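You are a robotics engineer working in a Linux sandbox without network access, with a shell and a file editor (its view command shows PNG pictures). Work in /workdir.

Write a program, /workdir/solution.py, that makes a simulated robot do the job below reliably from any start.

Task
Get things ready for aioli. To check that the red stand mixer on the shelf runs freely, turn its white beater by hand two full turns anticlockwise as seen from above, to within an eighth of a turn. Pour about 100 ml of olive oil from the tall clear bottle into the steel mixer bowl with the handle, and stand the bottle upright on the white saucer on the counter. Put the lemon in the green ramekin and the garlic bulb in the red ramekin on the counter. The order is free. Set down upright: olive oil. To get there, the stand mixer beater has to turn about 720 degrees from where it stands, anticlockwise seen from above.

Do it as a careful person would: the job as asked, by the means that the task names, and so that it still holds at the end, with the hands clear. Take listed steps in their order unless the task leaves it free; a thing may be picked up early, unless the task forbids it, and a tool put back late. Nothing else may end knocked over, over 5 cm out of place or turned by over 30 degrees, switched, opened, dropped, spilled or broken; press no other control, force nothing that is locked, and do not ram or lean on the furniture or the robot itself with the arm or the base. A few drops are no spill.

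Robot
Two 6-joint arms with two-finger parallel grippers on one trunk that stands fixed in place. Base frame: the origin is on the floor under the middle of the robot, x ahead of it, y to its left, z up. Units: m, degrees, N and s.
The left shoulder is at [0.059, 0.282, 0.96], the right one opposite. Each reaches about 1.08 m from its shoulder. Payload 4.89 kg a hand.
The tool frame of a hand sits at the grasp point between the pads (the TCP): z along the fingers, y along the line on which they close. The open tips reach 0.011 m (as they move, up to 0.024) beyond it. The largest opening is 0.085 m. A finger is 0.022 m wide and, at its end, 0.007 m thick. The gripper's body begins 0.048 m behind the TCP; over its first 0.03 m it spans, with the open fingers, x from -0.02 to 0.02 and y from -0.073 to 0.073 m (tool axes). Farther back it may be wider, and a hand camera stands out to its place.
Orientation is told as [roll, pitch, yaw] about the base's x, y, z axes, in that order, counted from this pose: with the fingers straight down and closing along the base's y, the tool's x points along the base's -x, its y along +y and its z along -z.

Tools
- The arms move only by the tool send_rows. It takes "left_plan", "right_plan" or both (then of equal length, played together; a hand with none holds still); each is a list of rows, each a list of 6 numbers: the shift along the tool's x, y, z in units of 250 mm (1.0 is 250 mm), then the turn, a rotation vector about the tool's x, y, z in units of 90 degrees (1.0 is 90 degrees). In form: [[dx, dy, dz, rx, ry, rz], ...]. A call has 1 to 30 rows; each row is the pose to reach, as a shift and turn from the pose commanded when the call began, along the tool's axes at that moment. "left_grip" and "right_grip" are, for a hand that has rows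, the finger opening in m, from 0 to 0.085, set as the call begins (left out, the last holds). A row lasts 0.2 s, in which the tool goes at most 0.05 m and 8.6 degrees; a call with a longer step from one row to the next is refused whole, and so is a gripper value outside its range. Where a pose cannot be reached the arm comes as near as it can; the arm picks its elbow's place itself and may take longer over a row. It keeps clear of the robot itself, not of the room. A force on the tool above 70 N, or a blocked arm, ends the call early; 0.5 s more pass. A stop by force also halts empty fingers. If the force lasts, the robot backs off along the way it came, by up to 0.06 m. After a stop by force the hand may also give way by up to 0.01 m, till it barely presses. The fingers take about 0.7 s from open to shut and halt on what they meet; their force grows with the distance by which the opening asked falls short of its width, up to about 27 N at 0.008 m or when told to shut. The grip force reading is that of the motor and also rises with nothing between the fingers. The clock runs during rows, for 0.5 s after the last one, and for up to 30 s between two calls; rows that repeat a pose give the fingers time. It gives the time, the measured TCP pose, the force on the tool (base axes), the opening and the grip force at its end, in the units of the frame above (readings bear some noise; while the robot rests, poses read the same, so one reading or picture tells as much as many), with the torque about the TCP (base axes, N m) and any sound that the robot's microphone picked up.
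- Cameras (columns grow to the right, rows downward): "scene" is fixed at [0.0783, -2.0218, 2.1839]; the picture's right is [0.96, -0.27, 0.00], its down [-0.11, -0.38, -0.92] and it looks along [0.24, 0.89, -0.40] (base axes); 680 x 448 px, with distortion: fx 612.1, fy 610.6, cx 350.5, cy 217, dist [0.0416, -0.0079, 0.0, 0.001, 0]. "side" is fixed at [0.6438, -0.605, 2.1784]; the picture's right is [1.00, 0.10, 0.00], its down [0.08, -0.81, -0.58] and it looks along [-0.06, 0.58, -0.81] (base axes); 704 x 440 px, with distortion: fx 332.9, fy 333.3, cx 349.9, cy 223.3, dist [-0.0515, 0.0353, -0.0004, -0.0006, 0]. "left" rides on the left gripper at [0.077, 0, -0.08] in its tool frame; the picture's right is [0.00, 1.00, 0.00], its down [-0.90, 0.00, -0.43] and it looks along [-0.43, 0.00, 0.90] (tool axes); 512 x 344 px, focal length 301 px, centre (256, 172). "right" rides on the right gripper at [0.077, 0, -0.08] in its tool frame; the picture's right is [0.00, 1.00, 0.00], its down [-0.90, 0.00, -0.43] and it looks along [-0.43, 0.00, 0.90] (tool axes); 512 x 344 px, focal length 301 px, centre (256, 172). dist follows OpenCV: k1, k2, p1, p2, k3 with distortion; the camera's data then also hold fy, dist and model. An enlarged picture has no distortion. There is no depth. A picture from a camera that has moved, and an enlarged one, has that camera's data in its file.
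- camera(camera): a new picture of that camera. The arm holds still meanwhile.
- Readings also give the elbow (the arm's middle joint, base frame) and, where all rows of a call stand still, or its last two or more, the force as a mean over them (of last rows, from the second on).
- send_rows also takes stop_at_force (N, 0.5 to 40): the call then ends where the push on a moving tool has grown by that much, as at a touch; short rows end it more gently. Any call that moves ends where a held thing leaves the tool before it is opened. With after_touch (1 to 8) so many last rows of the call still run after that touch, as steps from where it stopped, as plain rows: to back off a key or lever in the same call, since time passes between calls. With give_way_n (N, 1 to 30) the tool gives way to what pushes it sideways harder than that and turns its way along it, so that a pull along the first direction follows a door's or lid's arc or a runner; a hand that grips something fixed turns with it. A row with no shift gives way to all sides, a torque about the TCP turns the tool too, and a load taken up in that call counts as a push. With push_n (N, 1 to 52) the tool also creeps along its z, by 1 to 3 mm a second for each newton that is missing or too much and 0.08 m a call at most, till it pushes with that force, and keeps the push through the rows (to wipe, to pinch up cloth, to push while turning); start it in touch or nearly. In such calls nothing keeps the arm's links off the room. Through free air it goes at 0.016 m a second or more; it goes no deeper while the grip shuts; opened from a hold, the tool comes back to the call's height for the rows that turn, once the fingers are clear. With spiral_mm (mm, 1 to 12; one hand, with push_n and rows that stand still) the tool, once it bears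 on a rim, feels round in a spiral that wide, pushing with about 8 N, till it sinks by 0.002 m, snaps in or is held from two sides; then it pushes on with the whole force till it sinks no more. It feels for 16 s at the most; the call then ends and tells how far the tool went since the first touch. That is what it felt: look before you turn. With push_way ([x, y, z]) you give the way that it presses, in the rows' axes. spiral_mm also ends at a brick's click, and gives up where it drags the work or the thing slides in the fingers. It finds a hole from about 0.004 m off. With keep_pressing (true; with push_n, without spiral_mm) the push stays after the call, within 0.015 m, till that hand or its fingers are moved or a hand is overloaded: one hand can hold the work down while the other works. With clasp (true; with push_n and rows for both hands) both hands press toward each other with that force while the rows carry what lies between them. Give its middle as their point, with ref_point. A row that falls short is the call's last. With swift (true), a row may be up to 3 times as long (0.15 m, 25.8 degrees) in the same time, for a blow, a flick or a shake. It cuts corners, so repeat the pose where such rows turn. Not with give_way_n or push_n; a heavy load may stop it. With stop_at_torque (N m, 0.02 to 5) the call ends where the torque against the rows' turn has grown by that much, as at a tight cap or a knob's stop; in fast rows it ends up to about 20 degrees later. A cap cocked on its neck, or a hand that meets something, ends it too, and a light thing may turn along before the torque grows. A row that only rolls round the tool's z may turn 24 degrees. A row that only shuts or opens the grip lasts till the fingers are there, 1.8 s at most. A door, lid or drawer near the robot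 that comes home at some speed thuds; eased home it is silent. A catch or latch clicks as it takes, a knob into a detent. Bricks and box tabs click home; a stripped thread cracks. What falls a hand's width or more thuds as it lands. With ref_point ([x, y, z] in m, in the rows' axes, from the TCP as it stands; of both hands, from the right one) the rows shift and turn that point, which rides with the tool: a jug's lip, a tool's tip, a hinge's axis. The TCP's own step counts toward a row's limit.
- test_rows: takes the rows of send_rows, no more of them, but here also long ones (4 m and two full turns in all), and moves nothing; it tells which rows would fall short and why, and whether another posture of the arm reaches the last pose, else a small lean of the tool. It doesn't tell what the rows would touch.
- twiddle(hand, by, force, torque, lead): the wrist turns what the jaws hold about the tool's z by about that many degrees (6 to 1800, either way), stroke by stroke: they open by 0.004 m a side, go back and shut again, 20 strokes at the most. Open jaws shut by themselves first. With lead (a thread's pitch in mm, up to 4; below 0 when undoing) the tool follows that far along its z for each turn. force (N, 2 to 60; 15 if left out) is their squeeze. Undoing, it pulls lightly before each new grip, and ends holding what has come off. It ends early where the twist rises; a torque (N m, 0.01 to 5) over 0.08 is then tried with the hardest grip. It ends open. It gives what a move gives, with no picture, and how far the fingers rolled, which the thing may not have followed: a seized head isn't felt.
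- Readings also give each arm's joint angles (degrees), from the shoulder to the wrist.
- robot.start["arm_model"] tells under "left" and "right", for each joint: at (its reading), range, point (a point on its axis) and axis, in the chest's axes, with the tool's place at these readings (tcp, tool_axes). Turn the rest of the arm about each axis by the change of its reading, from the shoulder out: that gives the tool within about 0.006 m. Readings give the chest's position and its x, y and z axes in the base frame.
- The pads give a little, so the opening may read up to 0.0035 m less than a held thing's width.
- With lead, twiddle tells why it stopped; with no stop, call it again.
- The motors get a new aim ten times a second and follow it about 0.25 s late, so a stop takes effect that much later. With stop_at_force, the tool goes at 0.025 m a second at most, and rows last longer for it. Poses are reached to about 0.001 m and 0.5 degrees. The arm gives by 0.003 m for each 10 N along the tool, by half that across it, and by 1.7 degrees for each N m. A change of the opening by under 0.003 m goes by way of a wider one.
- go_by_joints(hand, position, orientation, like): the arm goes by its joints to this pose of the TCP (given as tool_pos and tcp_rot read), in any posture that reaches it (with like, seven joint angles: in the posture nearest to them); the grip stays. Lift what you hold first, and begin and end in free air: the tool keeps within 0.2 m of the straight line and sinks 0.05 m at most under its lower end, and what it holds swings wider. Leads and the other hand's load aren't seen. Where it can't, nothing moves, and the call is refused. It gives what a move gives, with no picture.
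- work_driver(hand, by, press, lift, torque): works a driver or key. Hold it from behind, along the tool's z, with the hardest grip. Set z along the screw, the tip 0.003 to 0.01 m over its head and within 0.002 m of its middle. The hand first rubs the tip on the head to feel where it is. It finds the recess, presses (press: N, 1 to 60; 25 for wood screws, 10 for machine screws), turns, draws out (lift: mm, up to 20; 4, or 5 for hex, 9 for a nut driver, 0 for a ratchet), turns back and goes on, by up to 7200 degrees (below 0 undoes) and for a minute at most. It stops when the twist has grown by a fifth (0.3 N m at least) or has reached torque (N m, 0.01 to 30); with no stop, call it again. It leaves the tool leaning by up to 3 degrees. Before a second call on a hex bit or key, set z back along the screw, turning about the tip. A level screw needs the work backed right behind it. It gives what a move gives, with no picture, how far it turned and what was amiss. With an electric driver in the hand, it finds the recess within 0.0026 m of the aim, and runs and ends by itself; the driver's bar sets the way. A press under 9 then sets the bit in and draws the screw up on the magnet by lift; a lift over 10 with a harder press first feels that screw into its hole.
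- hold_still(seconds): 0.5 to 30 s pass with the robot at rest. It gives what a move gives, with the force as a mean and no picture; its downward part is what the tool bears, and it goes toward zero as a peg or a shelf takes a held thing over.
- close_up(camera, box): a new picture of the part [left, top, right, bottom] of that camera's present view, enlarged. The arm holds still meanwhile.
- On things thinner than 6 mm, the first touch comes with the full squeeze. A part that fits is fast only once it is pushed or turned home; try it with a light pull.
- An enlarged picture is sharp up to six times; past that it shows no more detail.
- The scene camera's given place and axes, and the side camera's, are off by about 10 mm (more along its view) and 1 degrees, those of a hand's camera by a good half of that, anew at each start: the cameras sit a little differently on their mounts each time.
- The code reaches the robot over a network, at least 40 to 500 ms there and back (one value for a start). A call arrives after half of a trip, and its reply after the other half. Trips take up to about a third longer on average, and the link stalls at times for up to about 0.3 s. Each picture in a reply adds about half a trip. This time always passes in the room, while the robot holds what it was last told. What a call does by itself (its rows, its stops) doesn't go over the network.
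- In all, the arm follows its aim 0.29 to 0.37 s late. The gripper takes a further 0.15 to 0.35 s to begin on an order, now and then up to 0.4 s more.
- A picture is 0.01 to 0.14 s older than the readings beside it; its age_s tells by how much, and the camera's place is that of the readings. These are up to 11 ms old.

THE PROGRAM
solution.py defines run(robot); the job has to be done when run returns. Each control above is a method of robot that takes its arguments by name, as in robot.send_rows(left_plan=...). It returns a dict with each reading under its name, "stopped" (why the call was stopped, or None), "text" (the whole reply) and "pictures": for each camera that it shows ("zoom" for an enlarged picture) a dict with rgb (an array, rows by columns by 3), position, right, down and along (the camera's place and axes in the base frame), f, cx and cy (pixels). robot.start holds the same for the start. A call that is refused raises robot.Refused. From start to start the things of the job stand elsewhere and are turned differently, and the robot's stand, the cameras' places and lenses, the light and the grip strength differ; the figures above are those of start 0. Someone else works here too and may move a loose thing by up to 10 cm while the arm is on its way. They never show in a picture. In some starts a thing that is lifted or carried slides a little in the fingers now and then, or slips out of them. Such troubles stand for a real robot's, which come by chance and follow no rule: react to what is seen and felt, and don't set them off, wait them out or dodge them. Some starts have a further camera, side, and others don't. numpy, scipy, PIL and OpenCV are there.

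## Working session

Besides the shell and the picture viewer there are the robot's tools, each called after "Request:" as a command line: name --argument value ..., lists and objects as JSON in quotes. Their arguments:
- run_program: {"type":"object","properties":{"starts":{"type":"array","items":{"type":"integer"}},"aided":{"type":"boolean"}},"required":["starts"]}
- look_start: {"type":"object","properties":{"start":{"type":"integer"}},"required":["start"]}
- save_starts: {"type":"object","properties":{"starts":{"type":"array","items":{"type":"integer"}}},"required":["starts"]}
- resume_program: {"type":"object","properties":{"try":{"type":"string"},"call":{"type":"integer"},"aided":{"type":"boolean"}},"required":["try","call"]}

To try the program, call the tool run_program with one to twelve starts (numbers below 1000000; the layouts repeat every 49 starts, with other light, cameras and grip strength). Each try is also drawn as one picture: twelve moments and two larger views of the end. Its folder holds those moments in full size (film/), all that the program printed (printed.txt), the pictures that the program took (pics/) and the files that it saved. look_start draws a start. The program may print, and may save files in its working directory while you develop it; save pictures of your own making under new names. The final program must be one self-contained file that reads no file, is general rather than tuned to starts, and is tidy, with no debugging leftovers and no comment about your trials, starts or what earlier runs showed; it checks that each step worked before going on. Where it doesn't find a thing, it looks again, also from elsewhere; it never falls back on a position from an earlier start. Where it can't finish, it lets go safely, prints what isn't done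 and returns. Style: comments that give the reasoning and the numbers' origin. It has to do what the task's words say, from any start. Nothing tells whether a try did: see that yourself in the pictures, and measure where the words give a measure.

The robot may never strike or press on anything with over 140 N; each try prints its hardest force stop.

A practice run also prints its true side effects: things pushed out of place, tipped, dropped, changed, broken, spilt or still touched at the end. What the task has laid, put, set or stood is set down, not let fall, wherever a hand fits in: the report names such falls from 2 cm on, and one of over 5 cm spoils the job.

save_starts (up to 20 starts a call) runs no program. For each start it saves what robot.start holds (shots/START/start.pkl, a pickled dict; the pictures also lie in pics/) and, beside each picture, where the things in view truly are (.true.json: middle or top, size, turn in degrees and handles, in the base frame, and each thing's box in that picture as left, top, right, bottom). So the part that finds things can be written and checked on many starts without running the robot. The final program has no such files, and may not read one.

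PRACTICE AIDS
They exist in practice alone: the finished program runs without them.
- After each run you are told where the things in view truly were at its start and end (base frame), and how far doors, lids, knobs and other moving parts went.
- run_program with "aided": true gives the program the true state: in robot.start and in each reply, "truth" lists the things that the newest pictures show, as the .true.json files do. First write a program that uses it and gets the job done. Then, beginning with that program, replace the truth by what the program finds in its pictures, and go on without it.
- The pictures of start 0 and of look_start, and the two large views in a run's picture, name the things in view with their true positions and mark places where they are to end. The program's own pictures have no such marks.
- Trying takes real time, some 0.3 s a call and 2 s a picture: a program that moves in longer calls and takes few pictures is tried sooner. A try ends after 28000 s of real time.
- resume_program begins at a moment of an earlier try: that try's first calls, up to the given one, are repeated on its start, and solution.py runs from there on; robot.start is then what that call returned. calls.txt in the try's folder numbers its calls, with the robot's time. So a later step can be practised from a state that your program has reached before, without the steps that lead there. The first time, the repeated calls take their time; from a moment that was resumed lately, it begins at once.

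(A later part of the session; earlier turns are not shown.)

Request:
run_program --starts '[147,148,149,150,151,152,153,154,155,156,157,158]'

```text
start 147: the program ran to its end; ended at 606 s after 184 calls; force stops 0; side effects: none; picture: runs/022_start147/film.png
truly, at the start (base frame, m): stand mixer beater middle [0.85, 0.27, 1.526], turned to 0.0 degrees (shut 0.0, open 180.0); olive oil bottle middle [0.467, 0.194, 1.022], turned 75.0 degrees; mixer bowl middle [0.591, 0.41, 0.945], turned 31.0 degrees; saucer middle [0.558, -0.117, 0.882], turned -84.0 degrees; lemon middle [0.485, -0.353, 0.898], turned -48.0 degrees; ramekin middle [0.729, -0.055, 0.896], turned 2.0 degrees; garlic bulb middle [0.469, 0.067, 0.896], turned -69.0 degrees; ramekin middle [1.044, -0.024, 0.896], turned -167.0 degrees; drinking water tap spout middle [0.76, 0.135, 1.039], turned to 0.0 degrees (shut 0.0, open 60.0); mixer plug middle [0.831, 0.476, 1.416], turned 90.0 degrees
truly, at the end (base frame, m): stand mixer beater middle [0.85, 0.27, 1.526], turned to 717.5 degrees (shut 0.0, open 180.0); olive oil bottle middle [0.557, -0.114, 1.036], turned 39.0 degrees; mixer bowl middle [0.591, 0.41, 0.945], turned 31.0 degrees; saucer middle [0.558, -0.117, 0.882], turned -84.0 degrees; lemon middle [0.73, -0.05, 0.917], turned 69.0 degrees; ramekin middle [0.729, -0.055, 0.896], turned 3.0 degrees; garlic bulb middle [1.048, -0.019, 0.908], turned -124.0 degrees; ramekin middle [1.044, -0.024, 0.896], turned -167.0 degrees
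truly, parts that move: stand mixer beater turns from 0 (shut) to 180 (open) degrees: 0 at the start, 0 to 717.5 on the way, 717.5 at the end; drinking water tap spout turns from 0 (shut) to 60 (open) degrees: 0 at the start, 0 to 0 on the way, 0 at the end; drinking water tap lever turns from 0 (shut) to 40 (open) degrees: 0 at the start, 0 to 0 on the way, 0 at the end; stand mixer head turns from 0 (shut) to 50 (open) degrees: -0 at the start, -0 to -0 on the way, -0 at the end; stand mixer speed dial turns from 0 (shut) to 120 (open) degrees: 0 at the start, 0 to 0 on the way, 0 at the end; corner cupboard drawer slides from 0 (shut) to 470 (open) mm: 0 at the start, 0 to 0 on the way, 0 at the end
Done: the beater has turned 717 degrees
Done: the lemon is in the green ramekin
Done: the garlic is in the red ramekin
Trouble while trying to pour the oil and stand the bottle on the saucer: the bottle rests on something
Done: 94 ml of oil are in the bowl, and the bottle stands on the saucer

start 148: the program ran to its end; ended at 530 s after 153 calls; force stops 0; side effects: none; picture: runs/022_start148/film.png
truly, at the start (base frame, m): stand mixer beater middle [0.85, 0.27, 1.526], turned to 0.0 degrees (shut 0.0, open 180.0); olive oil bottle middle [0.492, 0.323, 1.022], turned 129.0 degrees; mixer bowl middle [0.689, 0.439, 0.945], turned 81.0 degrees; saucer middle [0.54, -0.096, 0.882], turned 82.0 degrees; lemon middle [0.47, -0.428, 0.898], turned 119.0 degrees; ramekin middle [0.73, -0.121, 0.896], turned -45.0 degrees; garlic bulb middle [0.53, 0.081, 0.896], turned -23.0 degrees; ramekin middle [0.93, -0.049, 0.896], turned 69.0 degrees; drinking water tap spout middle [0.76, 0.135, 1.039], turned to 0.0 degrees (shut 0.0, open 60.0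); mixer plug middle [0.831, 0.476, 1.416], turned 90.0 degrees
truly, at the end (base frame, m): stand mixer beater middle [0.85, 0.27, 1.526], turned to 728.7 degrees (shut 0.0, open 180.0); olive oil bottle middle [0.537, -0.095, 1.036], turned 102.0 degrees; mixer bowl middle [0.689, 0.439, 0.945], turned 81.0 degrees; saucer middle [0.54, -0.096, 0.882], turned 82.0 degrees; lemon middle [0.735, -0.119, 0.915], turned -138.0 degrees; ramekin middle [0.73, -0.121, 0.896], turned -45.0 degrees; garlic bulb middle [0.939, -0.051, 0.904], turned -82.0 degrees; ramekin middle [0.93, -0.049, 0.896], turned 69.0 degrees
truly, parts that move: stand mixer beater turns from 0 (shut) to 180 (open) degrees: 0 at the start, 0 to 728.7 on the way, 728.7 at the end; drinking water tap spout turns from 0 (shut) to 60 (open) degrees: 0 at the start, 0 to 0 on the way, 0 at the end; drinking water tap lever turns from 0 (shut) to 40 (open) degrees: 0 at the start, 0 to 0 on the way, 0 at the end; mixer tap spout turns from 0 (shut) to 60 (open) degrees: 0 at the start, 0 to 0 on the way, 0 at the end; stand mixer head turns from 0 (shut) to 50 (open) degrees: -0 at the start, -0 to -0 on the way, -0 at the end; stand mixer speed dial turns from 0 (shut) to 120 (open) degrees: 0 at the start, 0 to 0 on the way, 0 at the end; corner cupboard drawer slides from 0 (shut) to 470 (open) mm: 0 at the start, 0 to 0 on the way, 0 at the end
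Done: the beater has turned 727 degrees
Done: the lemon is in the green ramekin
Done: the garlic is in the red ramekin
Done: 109 ml of oil are in the bowl, and the bottle stands on the saucer

start 149: the program ran to its end; ended at 563 s after 155 calls; force stops 0; side effects: none; picture: runs/022_start149/film.png
truly, at the start (base frame, m): stand mixer beater middle [0.8, 0.32, 1.526], turned to 0.0 degrees (shut 0.0, open 180.0); olive oil bottle middle [0.46, 0.27, 1.022], turned -90.0 degrees; mixer bowl middle [0.524, 0.476, 0.945], turned -54.0 degrees; saucer middle [0.547, -0.003, 0.882], turned -179.0 degrees; lemon middle [0.496, -0.347, 0.898], turned 119.0 degrees; ramekin middle [0.86, 0.141, 0.896], turned -137.0 degrees; garlic bulb middle [0.449, 0.179, 0.896], turned 48.0 degrees; ramekin middle [0.938, -0.019, 0.896], turned -75.0 degrees; drinking water tap spout middle [0.71, 0.185, 1.039], turned to 0.0 degrees (shut 0.0, open 60.0); drinking water tap lever middle [0.754, 0.125, 0.939], turned to 0.0 degrees (shut 0.0, open 40.0); mixer plug middle [0.781, 0.526, 1.416], turned 90.0 degrees; dinner plate middle [0.89, -0.2, 1.409], turned -90.0 degrees; paper towel roll middle [0.85, 0.437, 1.019], turned -90.0 degrees; dinner plate middle [0.89, -0.201, 1.423], turned -90.0 degrees; dinner plate middle [0.89, -0.199, 1.438], turned -90.0 degrees; dinner plate middle [0.89, -0.2, 1.452], turned -90.0 degrees
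truly, at the end (base frame, m): stand mixer beater middle [0.8, 0.32, 1.526], turned to 727.4 degrees (shut 0.0, open 180.0); olive oil bottle middle [0.546, -0.005, 1.036], turned -84.0 degrees; mixer bowl middle [0.524, 0.476, 0.945], turned -54.0 degrees; saucer middle [0.547, -0.003, 0.882], turned -179.0 degrees; lemon middle [0.856, 0.147, 0.916], turned -94.0 degrees; ramekin middle [0.86, 0.141, 0.896], turned -137.0 degrees; garlic bulb middle [0.936, -0.02, 0.904], turned -44.0 degrees; ramekin middle [0.938, -0.019, 0.896], turned -75.0 degrees
truly, parts that move: stand mixer beater turns from 0 (shut) to 180 (open) degrees: 0 at the start, 0 to 727.4 on the way, 727.4 at the end; drinking water tap spout turns from 0 (shut) to 60 (open) degrees: 0 at the start, 0 to 0 on the way, 0 at the end; drinking water tap lever turns from 0 (shut) to 40 (open) degrees: 0 at the start, 0 to 0 on the way, 0 at the end; stand mixer head turns from 0 (shut) to 50 (open) degrees: -0 at the start, -0 to -0 on the way, -0 at the end; stand mixer speed dial turns from 0 (shut) to 120 (open) degrees: 0 at the start, 0 to 0 on the way, 0 at the end; corner cupboard drawer slides from 0 (shut) to 470 (open) mm: 0 at the start, 0 to 0 on the way, 0 at the end; mixer tap spout turns from 0 (shut) to 60 (open) degrees: 0 at the start, 0 to 0 on the way, 0 at the end
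Done: the beater has turned 725 degrees
Done: the lemon is in the green ramekin
Done: the garlic is in the red ramekin
Done: 106 ml of oil are in the bowl, and the bottle stands on the saucer

start 150: the program ran to its end; ended at 530 s after 155 calls; force stops 0; side effects: none; picture: runs/022_start150/film.png
truly, at the start (base frame, m): stand mixer beater middle [0.85, 0.32, 1.526], turned to 0.0 degrees (shut 0.0, open 180.0); olive oil bottle middle [0.505, 0.259, 1.022], turned 118.0 degrees; mixer bowl middle [0.574, 0.438, 0.945], turned -4.0 degrees; saucer middle [0.54, -0.019, 0.882], turned -78.0 degrees; lemon middle [0.526, -0.349, 0.898], turned 109.0 degrees; ramekin middle [0.924, 0.11, 0.896], turned -42.0 degrees; garlic bulb middle [0.543, 0.137, 0.896], turned 144.0 degrees; ramekin middle [0.967, -0.04, 0.896], turned 75.0 degrees; drinking water tap spout middle [0.76, 0.185, 1.039], turned to 0.0 degrees (shut 0.0, open 60.0); drinking water tap lever middle [0.804, 0.125, 0.939], turned to 0.0 degrees (shut 0.0, open 40.0); mixer plug middle [0.831, 0.526, 1.416], turned 90.0 degrees
truly, at the end (base frame, m): stand mixer beater middle [0.85, 0.32, 1.526], turned to 728.4 degrees (shut 0.0, open 180.0); olive oil bottle middle [0.539, -0.019, 1.036], turned 107.0 degrees; mixer bowl middle [0.574, 0.438, 0.945], turned -3.0 degrees; saucer middle [0.54, -0.019, 0.882], turned -78.0 degrees; lemon middle [0.928, 0.116, 0.916], turned -136.0 degrees; ramekin middle [0.924, 0.11, 0.896], turned -41.0 degrees; garlic bulb middle [0.974, -0.036, 0.909], turned 105.0 degrees; ramekin middle [0.967, -0.04, 0.896], turned 75.0 degrees
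truly, parts that move: stand mixer beater turns from 0 (shut) to 180 (open) degrees: 0 at the start, 0 to 728.4 on the way, 728.4 at the end; drinking water tap spout turns from 0 (shut) to 60 (open) degrees: 0 at the start, 0 to 0 on the way, 0 at the end; drinking water tap lever turns from 0 (shut) to 40 (open) degrees: 0 at the start, 0 to 0 on the way, 0 at the end; mixer tap spout turns from 0 (shut) to 60 (open) degrees: 0 at the start, 0 to 0 on the way, 0 at the end; stand mixer head turns from 0 (shut) to 50 (open) degrees: -0 at the start, -0 to -0 on the way, -0 at the end; stand mixer speed dial turns from 0 (shut) to 120 (open) degrees: 0 at the start, 0 to 0 on the way, 0 at the end; corner cupboard drawer slides from 0 (shut) to 470 (open) mm: 0 at the start, 0 to 0 on the way, 0 at the end
Done: the beater has turned 726 degrees
Done: the lemon is in the green ramekin
Done: the garlic is in the red ramekin
Done: 105 ml of oil are in the bowl, and the bottle stands on the saucer

start 151: the program ran to its end; ended at 626 s after 184 calls; force stops 0; side effects: none; picture: runs/022_start151/film.png
truly, at the start (base frame, m): stand mixer beater middle [0.8, 0.27, 1.526], turned to 0.0 degrees (shut 0.0, open 180.0); olive oil bottle middle [0.433, 0.192, 1.022], turned 171.0 degrees; mixer bowl middle [0.607, 0.431, 0.945], turned 141.0 degrees; saucer middle [0.457, -0.091, 0.882], turned -97.0 degrees; lemon middle [0.448, -0.379, 0.898], turned -85.0 degrees; ramekin middle [0.888, 0.011, 0.896], turned 14.0 degrees; garlic bulb middle [0.438, 0.095, 0.896], turned 176.0 degrees; ramekin middle [0.993, -0.179, 0.896], turned 172.0 degrees; drinking water tap spout middle [0.71, 0.135, 1.039], turned to 0.0 degrees (shut 0.0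, open 60.0); mixer plug middle [0.781, 0.476, 1.416], turned 90.0 degrees; paper towel roll middle [0.85, 0.387, 1.019], turned -90.0 degrees; dinner plate middle [0.89, -0.25, 1.409], turned -90.0 degrees; dinner plate middle [0.89, -0.251, 1.423], turned -90.0 degrees; drinking water tap lever middle [0.754, 0.075, 0.939], turned to 0.0 degrees (shut 0.0, open 40.0); dinner plate middle [0.89, -0.249, 1.438], turned -90.0 degrees; dinner plate middle [0.89, -0.25, 1.452], turned -90.0 degrees
truly, at the end (base frame, m): stand mixer beater middle [0.8, 0.27, 1.526], turned to 726.6 degrees (shut 0.0, open 180.0); olive oil bottle middle [0.455, -0.094, 1.036], turned 155.0 degrees; mixer bowl middle [0.607, 0.431, 0.945], turned 141.0 degrees; saucer middle [0.457, -0.091, 0.882], turned -97.0 degrees; lemon middle [0.893, 0.012, 0.915], turned -132.0 degrees; ramekin middle [0.888, 0.011, 0.896], turned 14.0 degrees; garlic bulb middle [0.998, -0.179, 0.904], turned 70.0 degrees; ramekin middle [0.993, -0.179, 0.896], turned 172.0 degrees
truly, parts that move: stand mixer beater turns from 0 (shut) to 180 (open) degrees: 0 at the start, 0 to 726.6 on the way, 726.6 at the end; drinking water tap spout turns from 0 (shut) to 60 (open) degrees: 0 at the start, 0 to 0 on the way, 0 at the end; drinking water tap lever turns from 0 (shut) to 40 (open) degrees: 0 at the start, 0 to 0 on the way, 0 at the end; mixer tap spout turns from 0 (shut) to 60 (open) degrees: 0 at the start, 0 to 0 on the way, 0 at the end; stand mixer head turns from 0 (shut) to 50 (open) degrees: -0 at the start, -0 to -0 on the way, -0 at the end; stand mixer speed dial turns from 0 (shut) to 120 (open) degrees: 0 at the start, 0 to 0 on the way, 0 at the end; corner cupboard drawer slides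 from 0 (shut) to 470 (open) mm: 0 at the start, 0 to 0 on the way, 0 at the end; tap lever turns from 0 (shut) to 40 (open) degrees: 0 at the start, 0 to 0 on the way, 0 at the end
Done: the beater has turned 725 degrees
Done: the lemon is in the green ramekin
Done: the garlic is in the red ramekin
Done: 103 ml of oil are in the bowl, and the bottle stands on the saucer

start 152: the program ran to its end; ended at 458 s after 144 calls; force stops 0; side effects: none; picture: runs/022_start152/film.png
truly, at the start (base frame, m): stand mixer beater middle [0.8, 0.27, 1.526], turned to 0.0 degrees (shut 0.0, open 180.0); olive oil bottle middle [0.483, 0.252, 1.022], turned 1.0 degrees; mixer bowl middle [0.58, 0.43, 0.945], turned -7.0 degrees; saucer middle [0.486, -0.056, 0.882], turned -164.0 degrees; lemon middle [0.433, -0.25, 0.898], turned -159.0 degrees; ramekin middle [0.757, -0.144, 0.896], turned -175.0 degrees; garlic bulb middle [0.426, 0.126, 0.896], turned 91.0 degrees; ramekin middle [0.888, -0.011, 0.896], turned -23.0 degrees; drinking water tap spout middle [0.71, 0.135, 1.039], turned to 0.0 degrees (shut 0.0, open 60.0); mixer plug middle [0.781, 0.476, 1.416], turned 90.0 degrees; paper towel roll middle [0.85, 0.387, 1.019], turned -90.0 degrees; dinner plate middle [0.89, -0.25, 1.409], turned -90.0 degrees; dinner plate middle [0.89, -0.251, 1.423], turned -90.0 degrees; drinking water tap lever middle [0.754, 0.075, 0.939], turned to 0.0 degrees (shut 0.0, open 40.0); dinner plate middle [0.89, -0.249, 1.438], turned -90.0 degrees; dinner plate middle [0.89, -0.25, 1.452], turned -90.0 degrees
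truly, at the end (base frame, m): stand mixer beater middle [0.8, 0.27, 1.526], turned to 724.6 degrees (shut 0.0, open 180.0); olive oil bottle middle [0.478, -0.06, 1.036], turned -15.0 degrees; mixer bowl middle [0.58, 0.43, 0.945], turned -7.0 degrees; saucer middle [0.486, -0.056, 0.882], turned -164.0 degrees; lemon middle [0.759, -0.14, 0.914], turned -137.0 degrees; ramekin middle [0.757, -0.144, 0.896], turned -175.0 degrees; garlic bulb middle [0.889, -0.004, 0.904], turned 117.0 degrees; ramekin middle [0.888, -0.011, 0.896], turned -23.0 degrees
truly, parts that move: stand mixer beater turns from 0 (shut) to 180 (open) degrees: 0 at the start, 0 to 724.6 on the way, 724.6 at the end; drinking water tap spout turns from 0 (shut) to 60 (open) degrees: 0 at the start, 0 to 0 on the way, 0 at the end; drinking water tap lever turns from 0 (shut) to 40 (open) degrees: 0 at the start, 0 to 0 on the way, 0 at the end; stand mixer head turns from 0 (shut) to 50 (open) degrees: -0 at the start, -0 to -0 on the way, -0 at the end; stand mixer speed dial turns from 0 (shut) to 120 (open) degrees: 0 at the start, 0 to 0 on the way, 0 at the end; mixer tap spout turns from 0 (shut) to 60 (open) degrees: 0 at the start, 0 to 0 on the way, 0 at the end; corner cupboard drawer slides from 0 (shut) to 470 (open) mm: 0 at the start, 0 to 0 on the way, 0 at the end
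Done: the beater has turned 724 degrees
Done: the lemon is in the green ramekin
Done: the garlic is in the red ramekin
Done: 96 ml of oil are in the bowl, and the bottle stands on the saucer

start 153: the program ran to its end; ended at 569 s after 151 calls; force stops 0; side effects: none; picture: runs/022_start153/film.png
truly, at the start (base frame, m): stand mixer beater middle [0.8, 0.27, 1.526], turned to 0.0 degrees (shut 0.0, open 180.0); olive oil bottle middle [0.445, 0.233, 1.022], turned 16.0 degrees; mixer bowl middle [0.595, 0.441, 0.945], turned 112.0 degrees; saucer middle [0.478, -0.093, 0.882], turned 134.0 degrees; lemon middle [0.486, -0.516, 0.898], turned 15.0 degrees; ramekin middle [0.661, -0.14, 0.896], turned 1.0 degrees; garlic bulb middle [0.495, 0.139, 0.896], turned -58.0 degrees; ramekin middle [0.816, -0.125, 0.896], turned -160.0 degrees; drinking water tap spout middle [0.71, 0.135, 1.039], turned to 0.0 degrees (shut 0.0, open 60.0); mixer plug middle [0.781, 0.476, 1.416], turned 90.0 degrees; paper towel roll middle [0.85, 0.387, 1.019], turned -90.0 degrees; dinner plate middle [0.89, -0.25, 1.409], turned -90.0 degrees; dinner plate middle [0.89, -0.251, 1.423], turned -90.0 degrees; drinking water tap lever middle [0.754, 0.075, 0.939], turned to 0.0 degrees (shut 0.0, open 40.0); dinner plate middle [0.89, -0.249, 1.438], turned -90.0 degrees; dinner plate middle [0.89, -0.25, 1.452], turned -90.0 degrees
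truly, at the end (base frame, m): stand mixer beater middle [0.8, 0.27, 1.526], turned to 727.1 degrees (shut 0.0, open 180.0); olive oil bottle middle [0.479, -0.094, 1.036], turned -9.0 degrees; mixer bowl middle [0.595, 0.441, 0.945], turned 112.0 degrees; saucer middle [0.478, -0.093, 0.882], turned 134.0 degrees; lemon middle [0.663, -0.14, 0.91], turned 104.0 degrees; ramekin middle [0.661, -0.14, 0.896], turned 1.0 degrees; garlic bulb middle [0.809, -0.133, 0.904], turned -85.0 degrees; ramekin middle [0.816, -0.125, 0.896], turned -160.0 degrees
truly, parts that move: stand mixer beater turns from 0 (shut) to 180 (open) degrees: 0 at the start, 0 to 727.1 on the way, 727.1 at the end; drinking water tap spout turns from 0 (shut) to 60 (open) degrees: 0 at the start, 0 to 0 on the way, 0 at the end; drinking water tap lever turns from 0 (shut) to 40 (open) degrees: 0 at the start, 0 to 0 on the way, 0 at the end; stand mixer head turns from 0 (shut) to 50 (open) degrees: -0 at the start, -0 to -0 on the way, -0 at the end; stand mixer speed dial turns from 0 (shut) to 120 (open) degrees: 0 at the start, 0 to 0 on the way, 0 at the end; mixer tap spout turns from 0 (shut) to 60 (open) degrees: 0 at the start, 0 to 0 on the way, 0 at the end; corner cupboard drawer slides from 0 (shut) to 470 (open) mm: 0 at the start, 0 to 0 on the way, 0 at the end
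Done: the beater has turned 726 degrees
Done: the lemon is in the green ramekin
Done: the garlic is in the red ramekin
Done: 101 ml of oil are in the bowl, and the bottle stands on the saucer

start 154: the program ran to its end; ended at 543 s after 160 calls; force stops 0; side effects: none; picture: runs/022_start154/film.png
truly, at the start (base frame, m): stand mixer beater middle [0.85, 0.27, 1.526], turned to 0.0 degrees (shut 0.0, open 180.0); olive oil bottle middle [0.547, 0.193, 1.022], turned -158.0 degrees; mixer bowl middle [0.683, 0.404, 0.945], turned -99.0 degrees; saucer middle [0.57, -0.116, 0.882], turned -179.0 degrees; lemon middle [0.501, -0.311, 0.898], turned 9.0 degrees; ramekin middle [0.802, -0.075, 0.896], turned 101.0 degrees; garlic bulb middle [0.547, 0.089, 0.896], turned 154.0 degrees; ramekin middle [0.941, -0.057, 0.896], turned -29.0 degrees; drinking water tap spout middle [0.76, 0.135, 1.039], turned to 0.0 degrees (shut 0.0, open 60.0); mixer plug middle [0.831, 0.476, 1.416], turned 90.0 degrees
truly, at the end (base frame, m): stand mixer beater middle [0.85, 0.27, 1.526], turned to 722.3 degrees (shut 0.0, open 180.0); olive oil bottle middle [0.56, -0.117, 1.036], turned 167.0 degrees; mixer bowl middle [0.683, 0.404, 0.945], turned -99.0 degrees; saucer middle [0.57, -0.116, 0.882], turned -179.0 degrees; lemon middle [0.802, -0.07, 0.917], turned 63.0 degrees; ramekin middle [0.802, -0.075, 0.896], turned 101.0 degrees; garlic bulb middle [0.943, -0.053, 0.904], turned 134.0 degrees; ramekin middle [0.941, -0.057, 0.896], turned -29.0 degrees
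truly, parts that move: stand mixer beater turns from 0 (shut) to 180 (open) degrees: 0 at the start, 0 to 722.3 on the way, 722.3 at the end; drinking water tap spout turns from 0 (shut) to 60 (open) degrees: 0 at the start, 0 to 0 on the way, 0 at the end; drinking water tap lever turns from 0 (shut) to 40 (open) degrees: 0 at the start, 0 to 0 on the way, 0 at the end; mixer tap spout turns from 0 (shut) to 60 (open) degrees: 0 at the start, 0 to 0 on the way, 0 at the end; stand mixer head turns from 0 (shut) to 50 (open) degrees: -0 at the start, -0 to -0 on the way, -0 at the end; stand mixer speed dial turns from 0 (shut) to 120 (open) degrees: 0 at the start, 0 to 0 on the way, 0 at the end; corner cupboard drawer slides from 0 (shut) to 470 (open) mm: 0 at the start, 0 to 0 on the way, 0 at the end
Done: the beater has turned 722 degrees
Done: the lemon is in the green ramekin
Done: the garlic is in the red ramekin
Done: 107 ml of oil are in the bowl, and the bottle stands on the saucer

start 155: the program ran to its end; ended at 524 s after 157 calls; force stops 0; side effects: none; picture: runs/022_start155/film.png
truly, at the start (base frame, m): stand mixer beater middle [0.8, 0.27, 1.526], turned to 0.0 degrees (shut 0.0, open 180.0); olive oil bottle middle [0.472, 0.184, 1.022], turned 45.0 degrees; mixer bowl middle [0.522, 0.431, 0.945], turned 56.0 degrees; saucer middle [0.51, -0.08, 0.882], turned -90.0 degrees; lemon middle [0.493, -0.291, 0.898], turned -73.0 degrees; ramekin middle [0.724, -0.125, 0.896], turned 30.0 degrees; garlic bulb middle [0.467, 0.068, 0.896], turned 47.0 degrees; ramekin middle [0.876, 0.138, 0.896], turned -62.0 degrees; drinking water tap spout middle [0.71, 0.135, 1.039], turned to 0.0 degrees (shut 0.0, open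 60.0); mixer plug middle [0.781, 0.476, 1.416], turned 90.0 degrees; paper towel roll middle [0.85, 0.387, 1.019], turned -90.0 degrees; dinner plate middle [0.89, -0.25, 1.409], turned -90.0 degrees; dinner plate middle [0.89, -0.251, 1.423], turned -90.0 degrees; drinking water tap lever middle [0.754, 0.075, 0.939], turned to 0.0 degrees (shut 0.0, open 40.0); dinner plate middle [0.89, -0.249, 1.438], turned -90.0 degrees; dinner plate middle [0.89, -0.25, 1.452], turned -90.0 degrees
truly, at the end (base frame, m): stand mixer beater middle [0.8, 0.27, 1.526], turned to 719.0 degrees (shut 0.0, open 180.0); olive oil bottle middle [0.506, -0.077, 1.036], turned 7.0 degrees; mixer bowl middle [0.522, 0.431, 0.945], turned 56.0 degrees; saucer middle [0.51, -0.08, 0.882], turned -90.0 degrees; lemon middle [0.729, -0.123, 0.917], turned 31.0 degrees; ramekin middle [0.724, -0.125, 0.896], turned 30.0 degrees; garlic bulb middle [0.875, 0.145, 0.91], turned 159.0 degrees; ramekin middle [0.876, 0.138, 0.896], turned -62.0 degrees
truly, parts that move: stand mixer beater turns from 0 (shut) to 180 (open) degrees: 0 at the start, 0 to 719 on the way, 719 at the end; drinking water tap spout turns from 0 (shut) to 60 (open) degrees: 0 at the start, 0 to 0 on the way, 0 at the end; drinking water tap lever turns from 0 (shut) to 40 (open) degrees: 0 at the start, 0 to 0 on the way, 0 at the end; stand mixer head turns from 0 (shut) to 50 (open) degrees: -0 at the start, -0 to -0 on the way, -0 at the end; stand mixer speed dial turns from 0 (shut) to 120 (open) degrees: 0 at the start, 0 to 0 on the way, 0 at the end; mixer tap spout turns from 0 (shut) to 60 (open) degrees: 0 at the start, 0 to 0 on the way, 0 at the end; corner cupboard drawer slides from 0 (shut)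 to 470 (open) mm: 0 at the start, 0 to 0 on the way, 0 at the end
Done: the beater has turned 719 degrees
Done: the lemon is in the green ramekin
Done: the garlic is in the red ramekin
Done: 102 ml of oil are in the bowl, and the bottle stands on the saucer

start 156: the program ran to its end; ended at 554 s after 154 calls; force stops 0; side effects: none; picture: runs/022_start156/film.png
truly, at the start (base frame, m): stand mixer beater middle [0.65, 0.62, 1.526], turned to 0.0 degrees (shut 0.0, open 180.0); olive oil bottle middle [0.346, 0.585, 1.022], turned 177.0 degrees; mixer bowl middle [0.434, 0.781, 0.945], turned -149.0 degrees; saucer middle [0.308, 0.278, 0.882], turned 81.0 degrees; lemon middle [0.336, -0.129, 0.898], turned 24.0 degrees; ramekin middle [0.523, 0.288, 0.896], turned -30.0 degrees; garlic bulb middle [0.37, 0.484, 0.896], turned -82.0 degrees; ramekin middle [0.67, 0.403, 0.896], turned -65.0 degrees; drinking water tap spout middle [0.56, 0.485, 1.039], turned to 0.0 degrees (shut 0.0, open 60.0); mixer tap spout middle [0.774, -0.17, 1.14], turned to 0.0 degrees (shut 0.0, open 60.0); salad plate middle [0.74, -0.175, 1.409], turned -90.0 degrees; salad plate middle [0.74, -0.176, 1.423], turned -90.0 degrees; salad plate middle [0.74, -0.174, 1.438], turned -90.0 degrees; soup plate middle [0.74, -0.44, 1.41], turned -90.0 degrees; salad plate middle [0.74, -0.175, 1.452], turned -90.0 degrees; drinking water tap lever middle [0.604, 0.425, 0.939], turned to 0.0 degrees (shut 0.0, open 40.0)
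truly, at the end (base frame, m): stand mixer beater middle [0.65, 0.62, 1.526], turned to 720.1 degrees (shut 0.0, open 180.0); olive oil bottle middle [0.31, 0.28, 1.036], turned 86.0 degrees; mixer bowl middle [0.434, 0.781, 0.945], turned -149.0 degrees; saucer middle [0.308, 0.278, 0.882], turned 81.0 degrees; lemon middle [0.523, 0.29, 0.912], turned 109.0 degrees; ramekin middle [0.523, 0.288, 0.896], turned -30.0 degrees; garlic bulb middle [0.673, 0.408, 0.904], turned -116.0 degrees; ramekin middle [0.67, 0.403, 0.896], turned -65.0 degrees; drinking water tap spout middle [0.56, 0.485, 1.039], turned to 0.0 degrees (shut 0.0, open 60.0); salad plate middle [0.74, -0.175, 1.409], turned -90.0 degrees; salad plate middle [0.74, -0.176, 1.423], turned -90.0 degrees; salad plate middle [0.74, -0.174, 1.438], turned -90.0 degrees; soup plate middle [0.74, -0.44, 1.41], turned -90.0 degrees
truly, parts that move: stand mixer beater turns from 0 (shut) to 180 (open) degrees: 0 at the start, 0 to 720.1 on the way, 720.1 at the end; drinking water tap spout turns from 0 (shut) to 60 (open) degrees: 0 at the start, 0 to 0 on the way, 0 at the end; mixer tap spout turns from 0 (shut) to 60 (open) degrees: 0 at the start, 0 to 0 on the way, 0 at the end; drinking water tap lever turns from 0 (shut) to 40 (open) degrees: 0 at the start, 0 to 0 on the way, 0 at the end; stand mixer head turns from 0 (shut) to 50 (open) degrees: -0 at the start, -0 to -0 on the way, -0 at the end; stand mixer speed dial turns from 0 (shut) to 120 (open) degrees: 0 at the start, 0 to 0 on the way, 0 at the end; corner cupboard drawer slides from 0 (shut) to 470 (open) mm: 0 at the start, 0 to 0 on the way, 0 at the end
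Done: the beater has turned 720 degrees
Done: the lemon is in the green ramekin
Done: the garlic is in the red ramekin
Done: 106 ml of oil are in the bowl, and the bottle stands on the saucer

start 157: the program ran to its end; ended at 548 s after 163 calls; force stops 0; side effects: none; picture: runs/022_start157/film.png
truly, at the start (base frame, m): stand mixer beater middle [0.8, 0.27, 1.526], turned to 0.0 degrees (shut 0.0, open 180.0); olive oil bottle middle [0.496, 0.14, 1.022], turned 84.0 degrees; mixer bowl middle [0.52, 0.409, 0.945], turned 99.0 degrees; saucer middle [0.579, -0.101, 0.882], turned 11.0 degrees; lemon middle [0.436, -0.312, 0.898], turned -177.0 degrees; ramekin middle [0.782, -0.045, 0.896], turned 13.0 degrees; garlic bulb middle [0.519, 0.059, 0.896], turned 89.0 degrees; ramekin middle [0.875, 0.135, 0.896], turned -69.0 degrees; drinking water tap spout middle [0.71, 0.135, 1.039], turned to 0.0 degrees (shut 0.0, open 60.0); mixer plug middle [0.781, 0.476, 1.416], turned 90.0 degrees; paper towel roll middle [0.85, 0.387, 1.019], turned -90.0 degrees; dinner plate middle [0.89, -0.25, 1.409], turned -90.0 degrees; dinner plate middle [0.89, -0.251, 1.423], turned -90.0 degrees; drinking water tap lever middle [0.754, 0.075, 0.939], turned to 0.0 degrees (shut 0.0, open 40.0); dinner plate middle [0.89, -0.249, 1.438], turned -90.0 degrees; dinner plate middle [0.89, -0.25, 1.452], turned -90.0 degrees
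truly, at the end (base frame, m): stand mixer beater middle [0.8, 0.27, 1.526], turned to 723.7 degrees (shut 0.0, open 180.0); olive oil bottle middle [0.571, -0.104, 1.036], turned 49.0 degrees; mixer bowl middle [0.52, 0.409, 0.945], turned 99.0 degrees; saucer middle [0.579, -0.101, 0.882], turned 11.0 degrees; lemon middle [0.783, -0.044, 0.908], turned -119.0 degrees; ramekin middle [0.782, -0.045, 0.896], turned 13.0 degrees; garlic bulb middle [0.878, 0.141, 0.904], turned 56.0 degrees; ramekin middle [0.875, 0.135, 0.896], turned -69.0 degrees
truly, parts that move: stand mixer beater turns from 0 (shut) to 180 (open) degrees: 0 at the start, 0 to 723.7 on the way, 723.7 at the end; drinking water tap spout turns from 0 (shut) to 60 (open) degrees: 0 at the start, 0 to 0 on the way, 0 at the end; drinking water tap lever turns from 0 (shut) to 40 (open) degrees: 0 at the start, 0 to 0 on the way, 0 at the end; stand mixer head turns from 0 (shut) to 50 (open) degrees: -0 at the start, -0 to -0 on the way, -0 at the end; stand mixer speed dial turns from 0 (shut) to 120 (open) degrees: 0 at the start, 0 to 0 on the way, 0 at the end; corner cupboard drawer slides from 0 (shut) to 470 (open) mm: 0 at the start, 0 to 0 on the way, 0 at the end
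Done: the beater has turned 724 degrees
Done: the lemon is in the green ramekin
Done: the garlic is in the red ramekin
Done: 104 ml of oil are in the bowl, and the bottle stands on the saucer

start 158: the program ran to its end; ended at 492 s after 150 calls; force stops 0; side effects: none; picture: runs/022_start158/film.png
truly, at the start (base frame, m): stand mixer beater middle [0.85, 0.32, 1.526], turned to 0.0 degrees (shut 0.0, open 180.0); olive oil bottle middle [0.47, 0.219, 1.022], turned -133.0 degrees; mixer bowl middle [0.518, 0.464, 0.945], turned -97.0 degrees; saucer middle [0.521, 0.017, 0.882], turned -89.0 degrees; lemon middle [0.489, -0.365, 0.898], turned 2.0 degrees; ramekin middle [0.92, 0.109, 0.896], turned -129.0 degrees; garlic bulb middle [0.56, 0.172, 0.896], turned 179.0 degrees; ramekin middle [0.729, -0.05, 0.896], turned -153.0 degrees; drinking water tap spout middle [0.76, 0.185, 1.039], turned to 0.0 degrees (shut 0.0, open 60.0); drinking water tap lever middle [0.804, 0.125, 0.939], turned to 0.0 degrees (shut 0.0, open 40.0); mixer plug middle [0.831, 0.526, 1.416], turned 90.0 degrees
truly, at the end (base frame, m): stand mixer beater middle [0.85, 0.32, 1.526], turned to 725.2 degrees (shut 0.0, open 180.0); olive oil bottle middle [0.522, 0.02, 1.036], turned -142.0 degrees; mixer bowl middle [0.518, 0.464, 0.945], turned -97.0 degrees; saucer middle [0.521, 0.017, 0.882], turned -89.0 degrees; lemon middle [0.919, 0.109, 0.905], turned -176.0 degrees; ramekin middle [0.92, 0.109, 0.896], turned -129.0 degrees; garlic bulb middle [0.726, -0.051, 0.904], turned 173.0 degrees; ramekin middle [0.729, -0.05, 0.896], turned -153.0 degrees
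truly, parts that move: stand mixer beater turns from 0 (shut) to 180 (open) degrees: 0 at the start, 0 to 725.2 on the way, 725.2 at the end; drinking water tap spout turns from 0 (shut) to 60 (open) degrees: 0 at the start, 0 to 0 on the way, 0 at the end; drinking water tap lever turns from 0 (shut) to 40 (open) degrees: 0 at the start, 0 to 0 on the way, 0 at the end; mixer tap spout turns from 0 (shut) to 60 (open) degrees: 0 at the start, 0 to 0 on the way, 0 at the end; stand mixer head turns from 0 (shut) to 50 (open) degrees: -0 at the start, -0 to -0 on the way, -0 at the end; stand mixer speed dial turns from 0 (shut) to 120 (open) degrees: 0 at the start, 0 to 0 on the way, 0 at the end; corner cupboard drawer slides from 0 (shut) to 470 (open) mm: 0 at the start, 0 to 0 on the way, 0 at the end
Done: the beater has turned 725 degrees
Done: the lemon is in the green ramekin
Done: the garlic is in the red ramekin
Done: 103 ml of oil are in the bowl, and the bottle stands on the saucer
```

```bash
cd /workdir/runs/022_start147; md5sum /workdir/solution.py /workdir/dev/final_a.py; sed -n '105,184p' calls.txt | tr '\n' ';' | cut -c1-3000; echo; ls pics | grep png | tail -22 | tr '\n' ' '; ls film
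```

```text
11cc94e5cfda49992110078425d684f0  /workdir/solution.py
11cc94e5cfda49992110078425d684f0  /workdir/dev/final_a.py
105 296.8 s camera;106 300.4 s send_rows;107 300.4 s camera;108 305.9 s send_rows;109 307.6 s send_rows;110 307.7 s camera;111 310.0 s send_rows;112 313.1 s send_rows;113 313.2 s camera;114 318.8 s send_rows;115 325.3 s send_rows;116 325.4 s camera;117 329.8 s send_rows;118 329.8 s camera;119 333.4 s send_rows;120 333.4 s camera;121 341.3 s send_rows;122 342.2 s send_rows;123 342.3 s camera;124 344.4 s send_rows;125 347.5 s send_rows;126 350.0 s send_rows;127 352.0 s send_rows;128 382.6 s hold_still;129 383.4 s send_rows;130 385.9 s send_rows;131 390.2 s send_rows;132 395.7 s send_rows;133 399.6 s send_rows;134 399.7 s camera;135 404.0 s send_rows;136 406.1 s send_rows;137 406.2 s camera;138 408.9 s send_rows;139 409.0 s camera;140 412.0 s send_rows;141 415.1 s send_rows;142 415.2 s camera;143 420.4 s send_rows;144 427.7 s send_rows;145 429.0 s send_rows;146 429.1 s camera;147 433.7 s send_rows;148 433.8 s camera;149 437.2 s send_rows;150 437.2 s camera;151 444.5 s send_rows;152 444.5 s camera;153 446.4 s send_rows;154 449.5 s send_rows;155 452.0 s send_rows;156 453.9 s send_rows;157 484.4 s hold_still;158 486.3 s send_rows;159 491.4 s send_rows;160 496.0 s send_rows;161 496.1 s camera;162 500.8 s send_rows;163 504.9 s send_rows;164 510.5 s hold_still;165 516.0 s hold_still;166 521.6 s hold_still;167 527.2 s hold_still;168 529.9 s hold_still;169 534.0 s send_rows;170 564.5 s hold_still;171 564.6 s camera;172 570.0 s send_rows;173 573.9 s send_rows;174 573.9 s camera;175 577.7 s send_rows;176 581.5 s send_rows;177 583.8 s send_rows;178 586.5 s send_rows;179 591.1 s send_rows;180 593.0 s send_rows;181 593.1 s camera;182 599.5 s send_rows;183 599.5 s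 camera;184 605.7 s send_rows;

129_right.png 132_right.png 134_right.png 137_left.png 141_right.png 144_left.png 147_left.png 149_left.png 152_left.png 165_right.png 169_left.png 171_left.png 174_right.png 179_left.png 181_left.png 183_left.png 185_left.png 196_right.png 208_left.png 211_right.png 218_right.png 221_right.png 00_0s.png
01_35s.png
02_77s.png
03_105s.png
04_129s.png
05_172s.png
06_205s.png
07_258s.png
08_313s.png
09_404s.png
10_484s.png
11_606s.png
```

View /workdir/runs/022_start147/film.png

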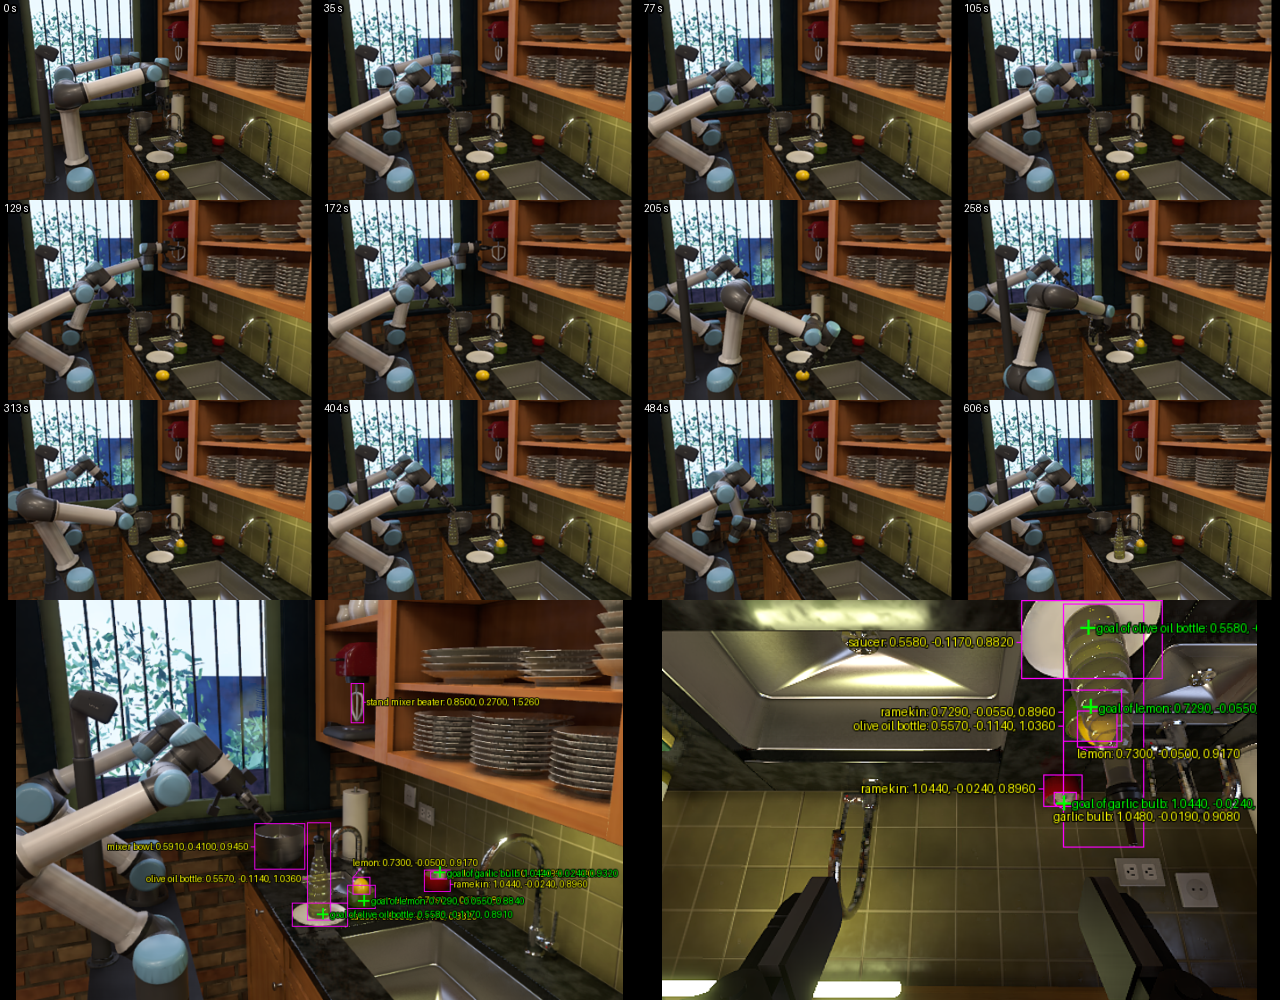

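```bash
cd /workdir; md5sum solution.py dev/final_a.py; wc -l solution.py; ls; ls dev | head -80
```

```text
11cc94e5cfda49992110078425d684f0  solution.py
11cc94e5cfda49992110078425d684f0  dev/final_a.py
1665 solution.py
dev
mont.py
pics
runs
shots
solution.py
start0
tab.py
__pycache__
aid.py
aided.py
bowlzoom.py
build.sh
cast.py
cast2.py
cast3.py
collect.py
data.py
edit.py
exp1.py
exp2.py
exp3.py
exp4.py
exp5.py
fake.py
final_a.py
first.py
held.py
inject.py
kin0.py
lay.py
m1.py
m2.py
offline.py
ortho.py
ortho2.py
parts
parts_020
res1.py
sheet.py
spy.py
t1.py
things_data.py
util.py
```

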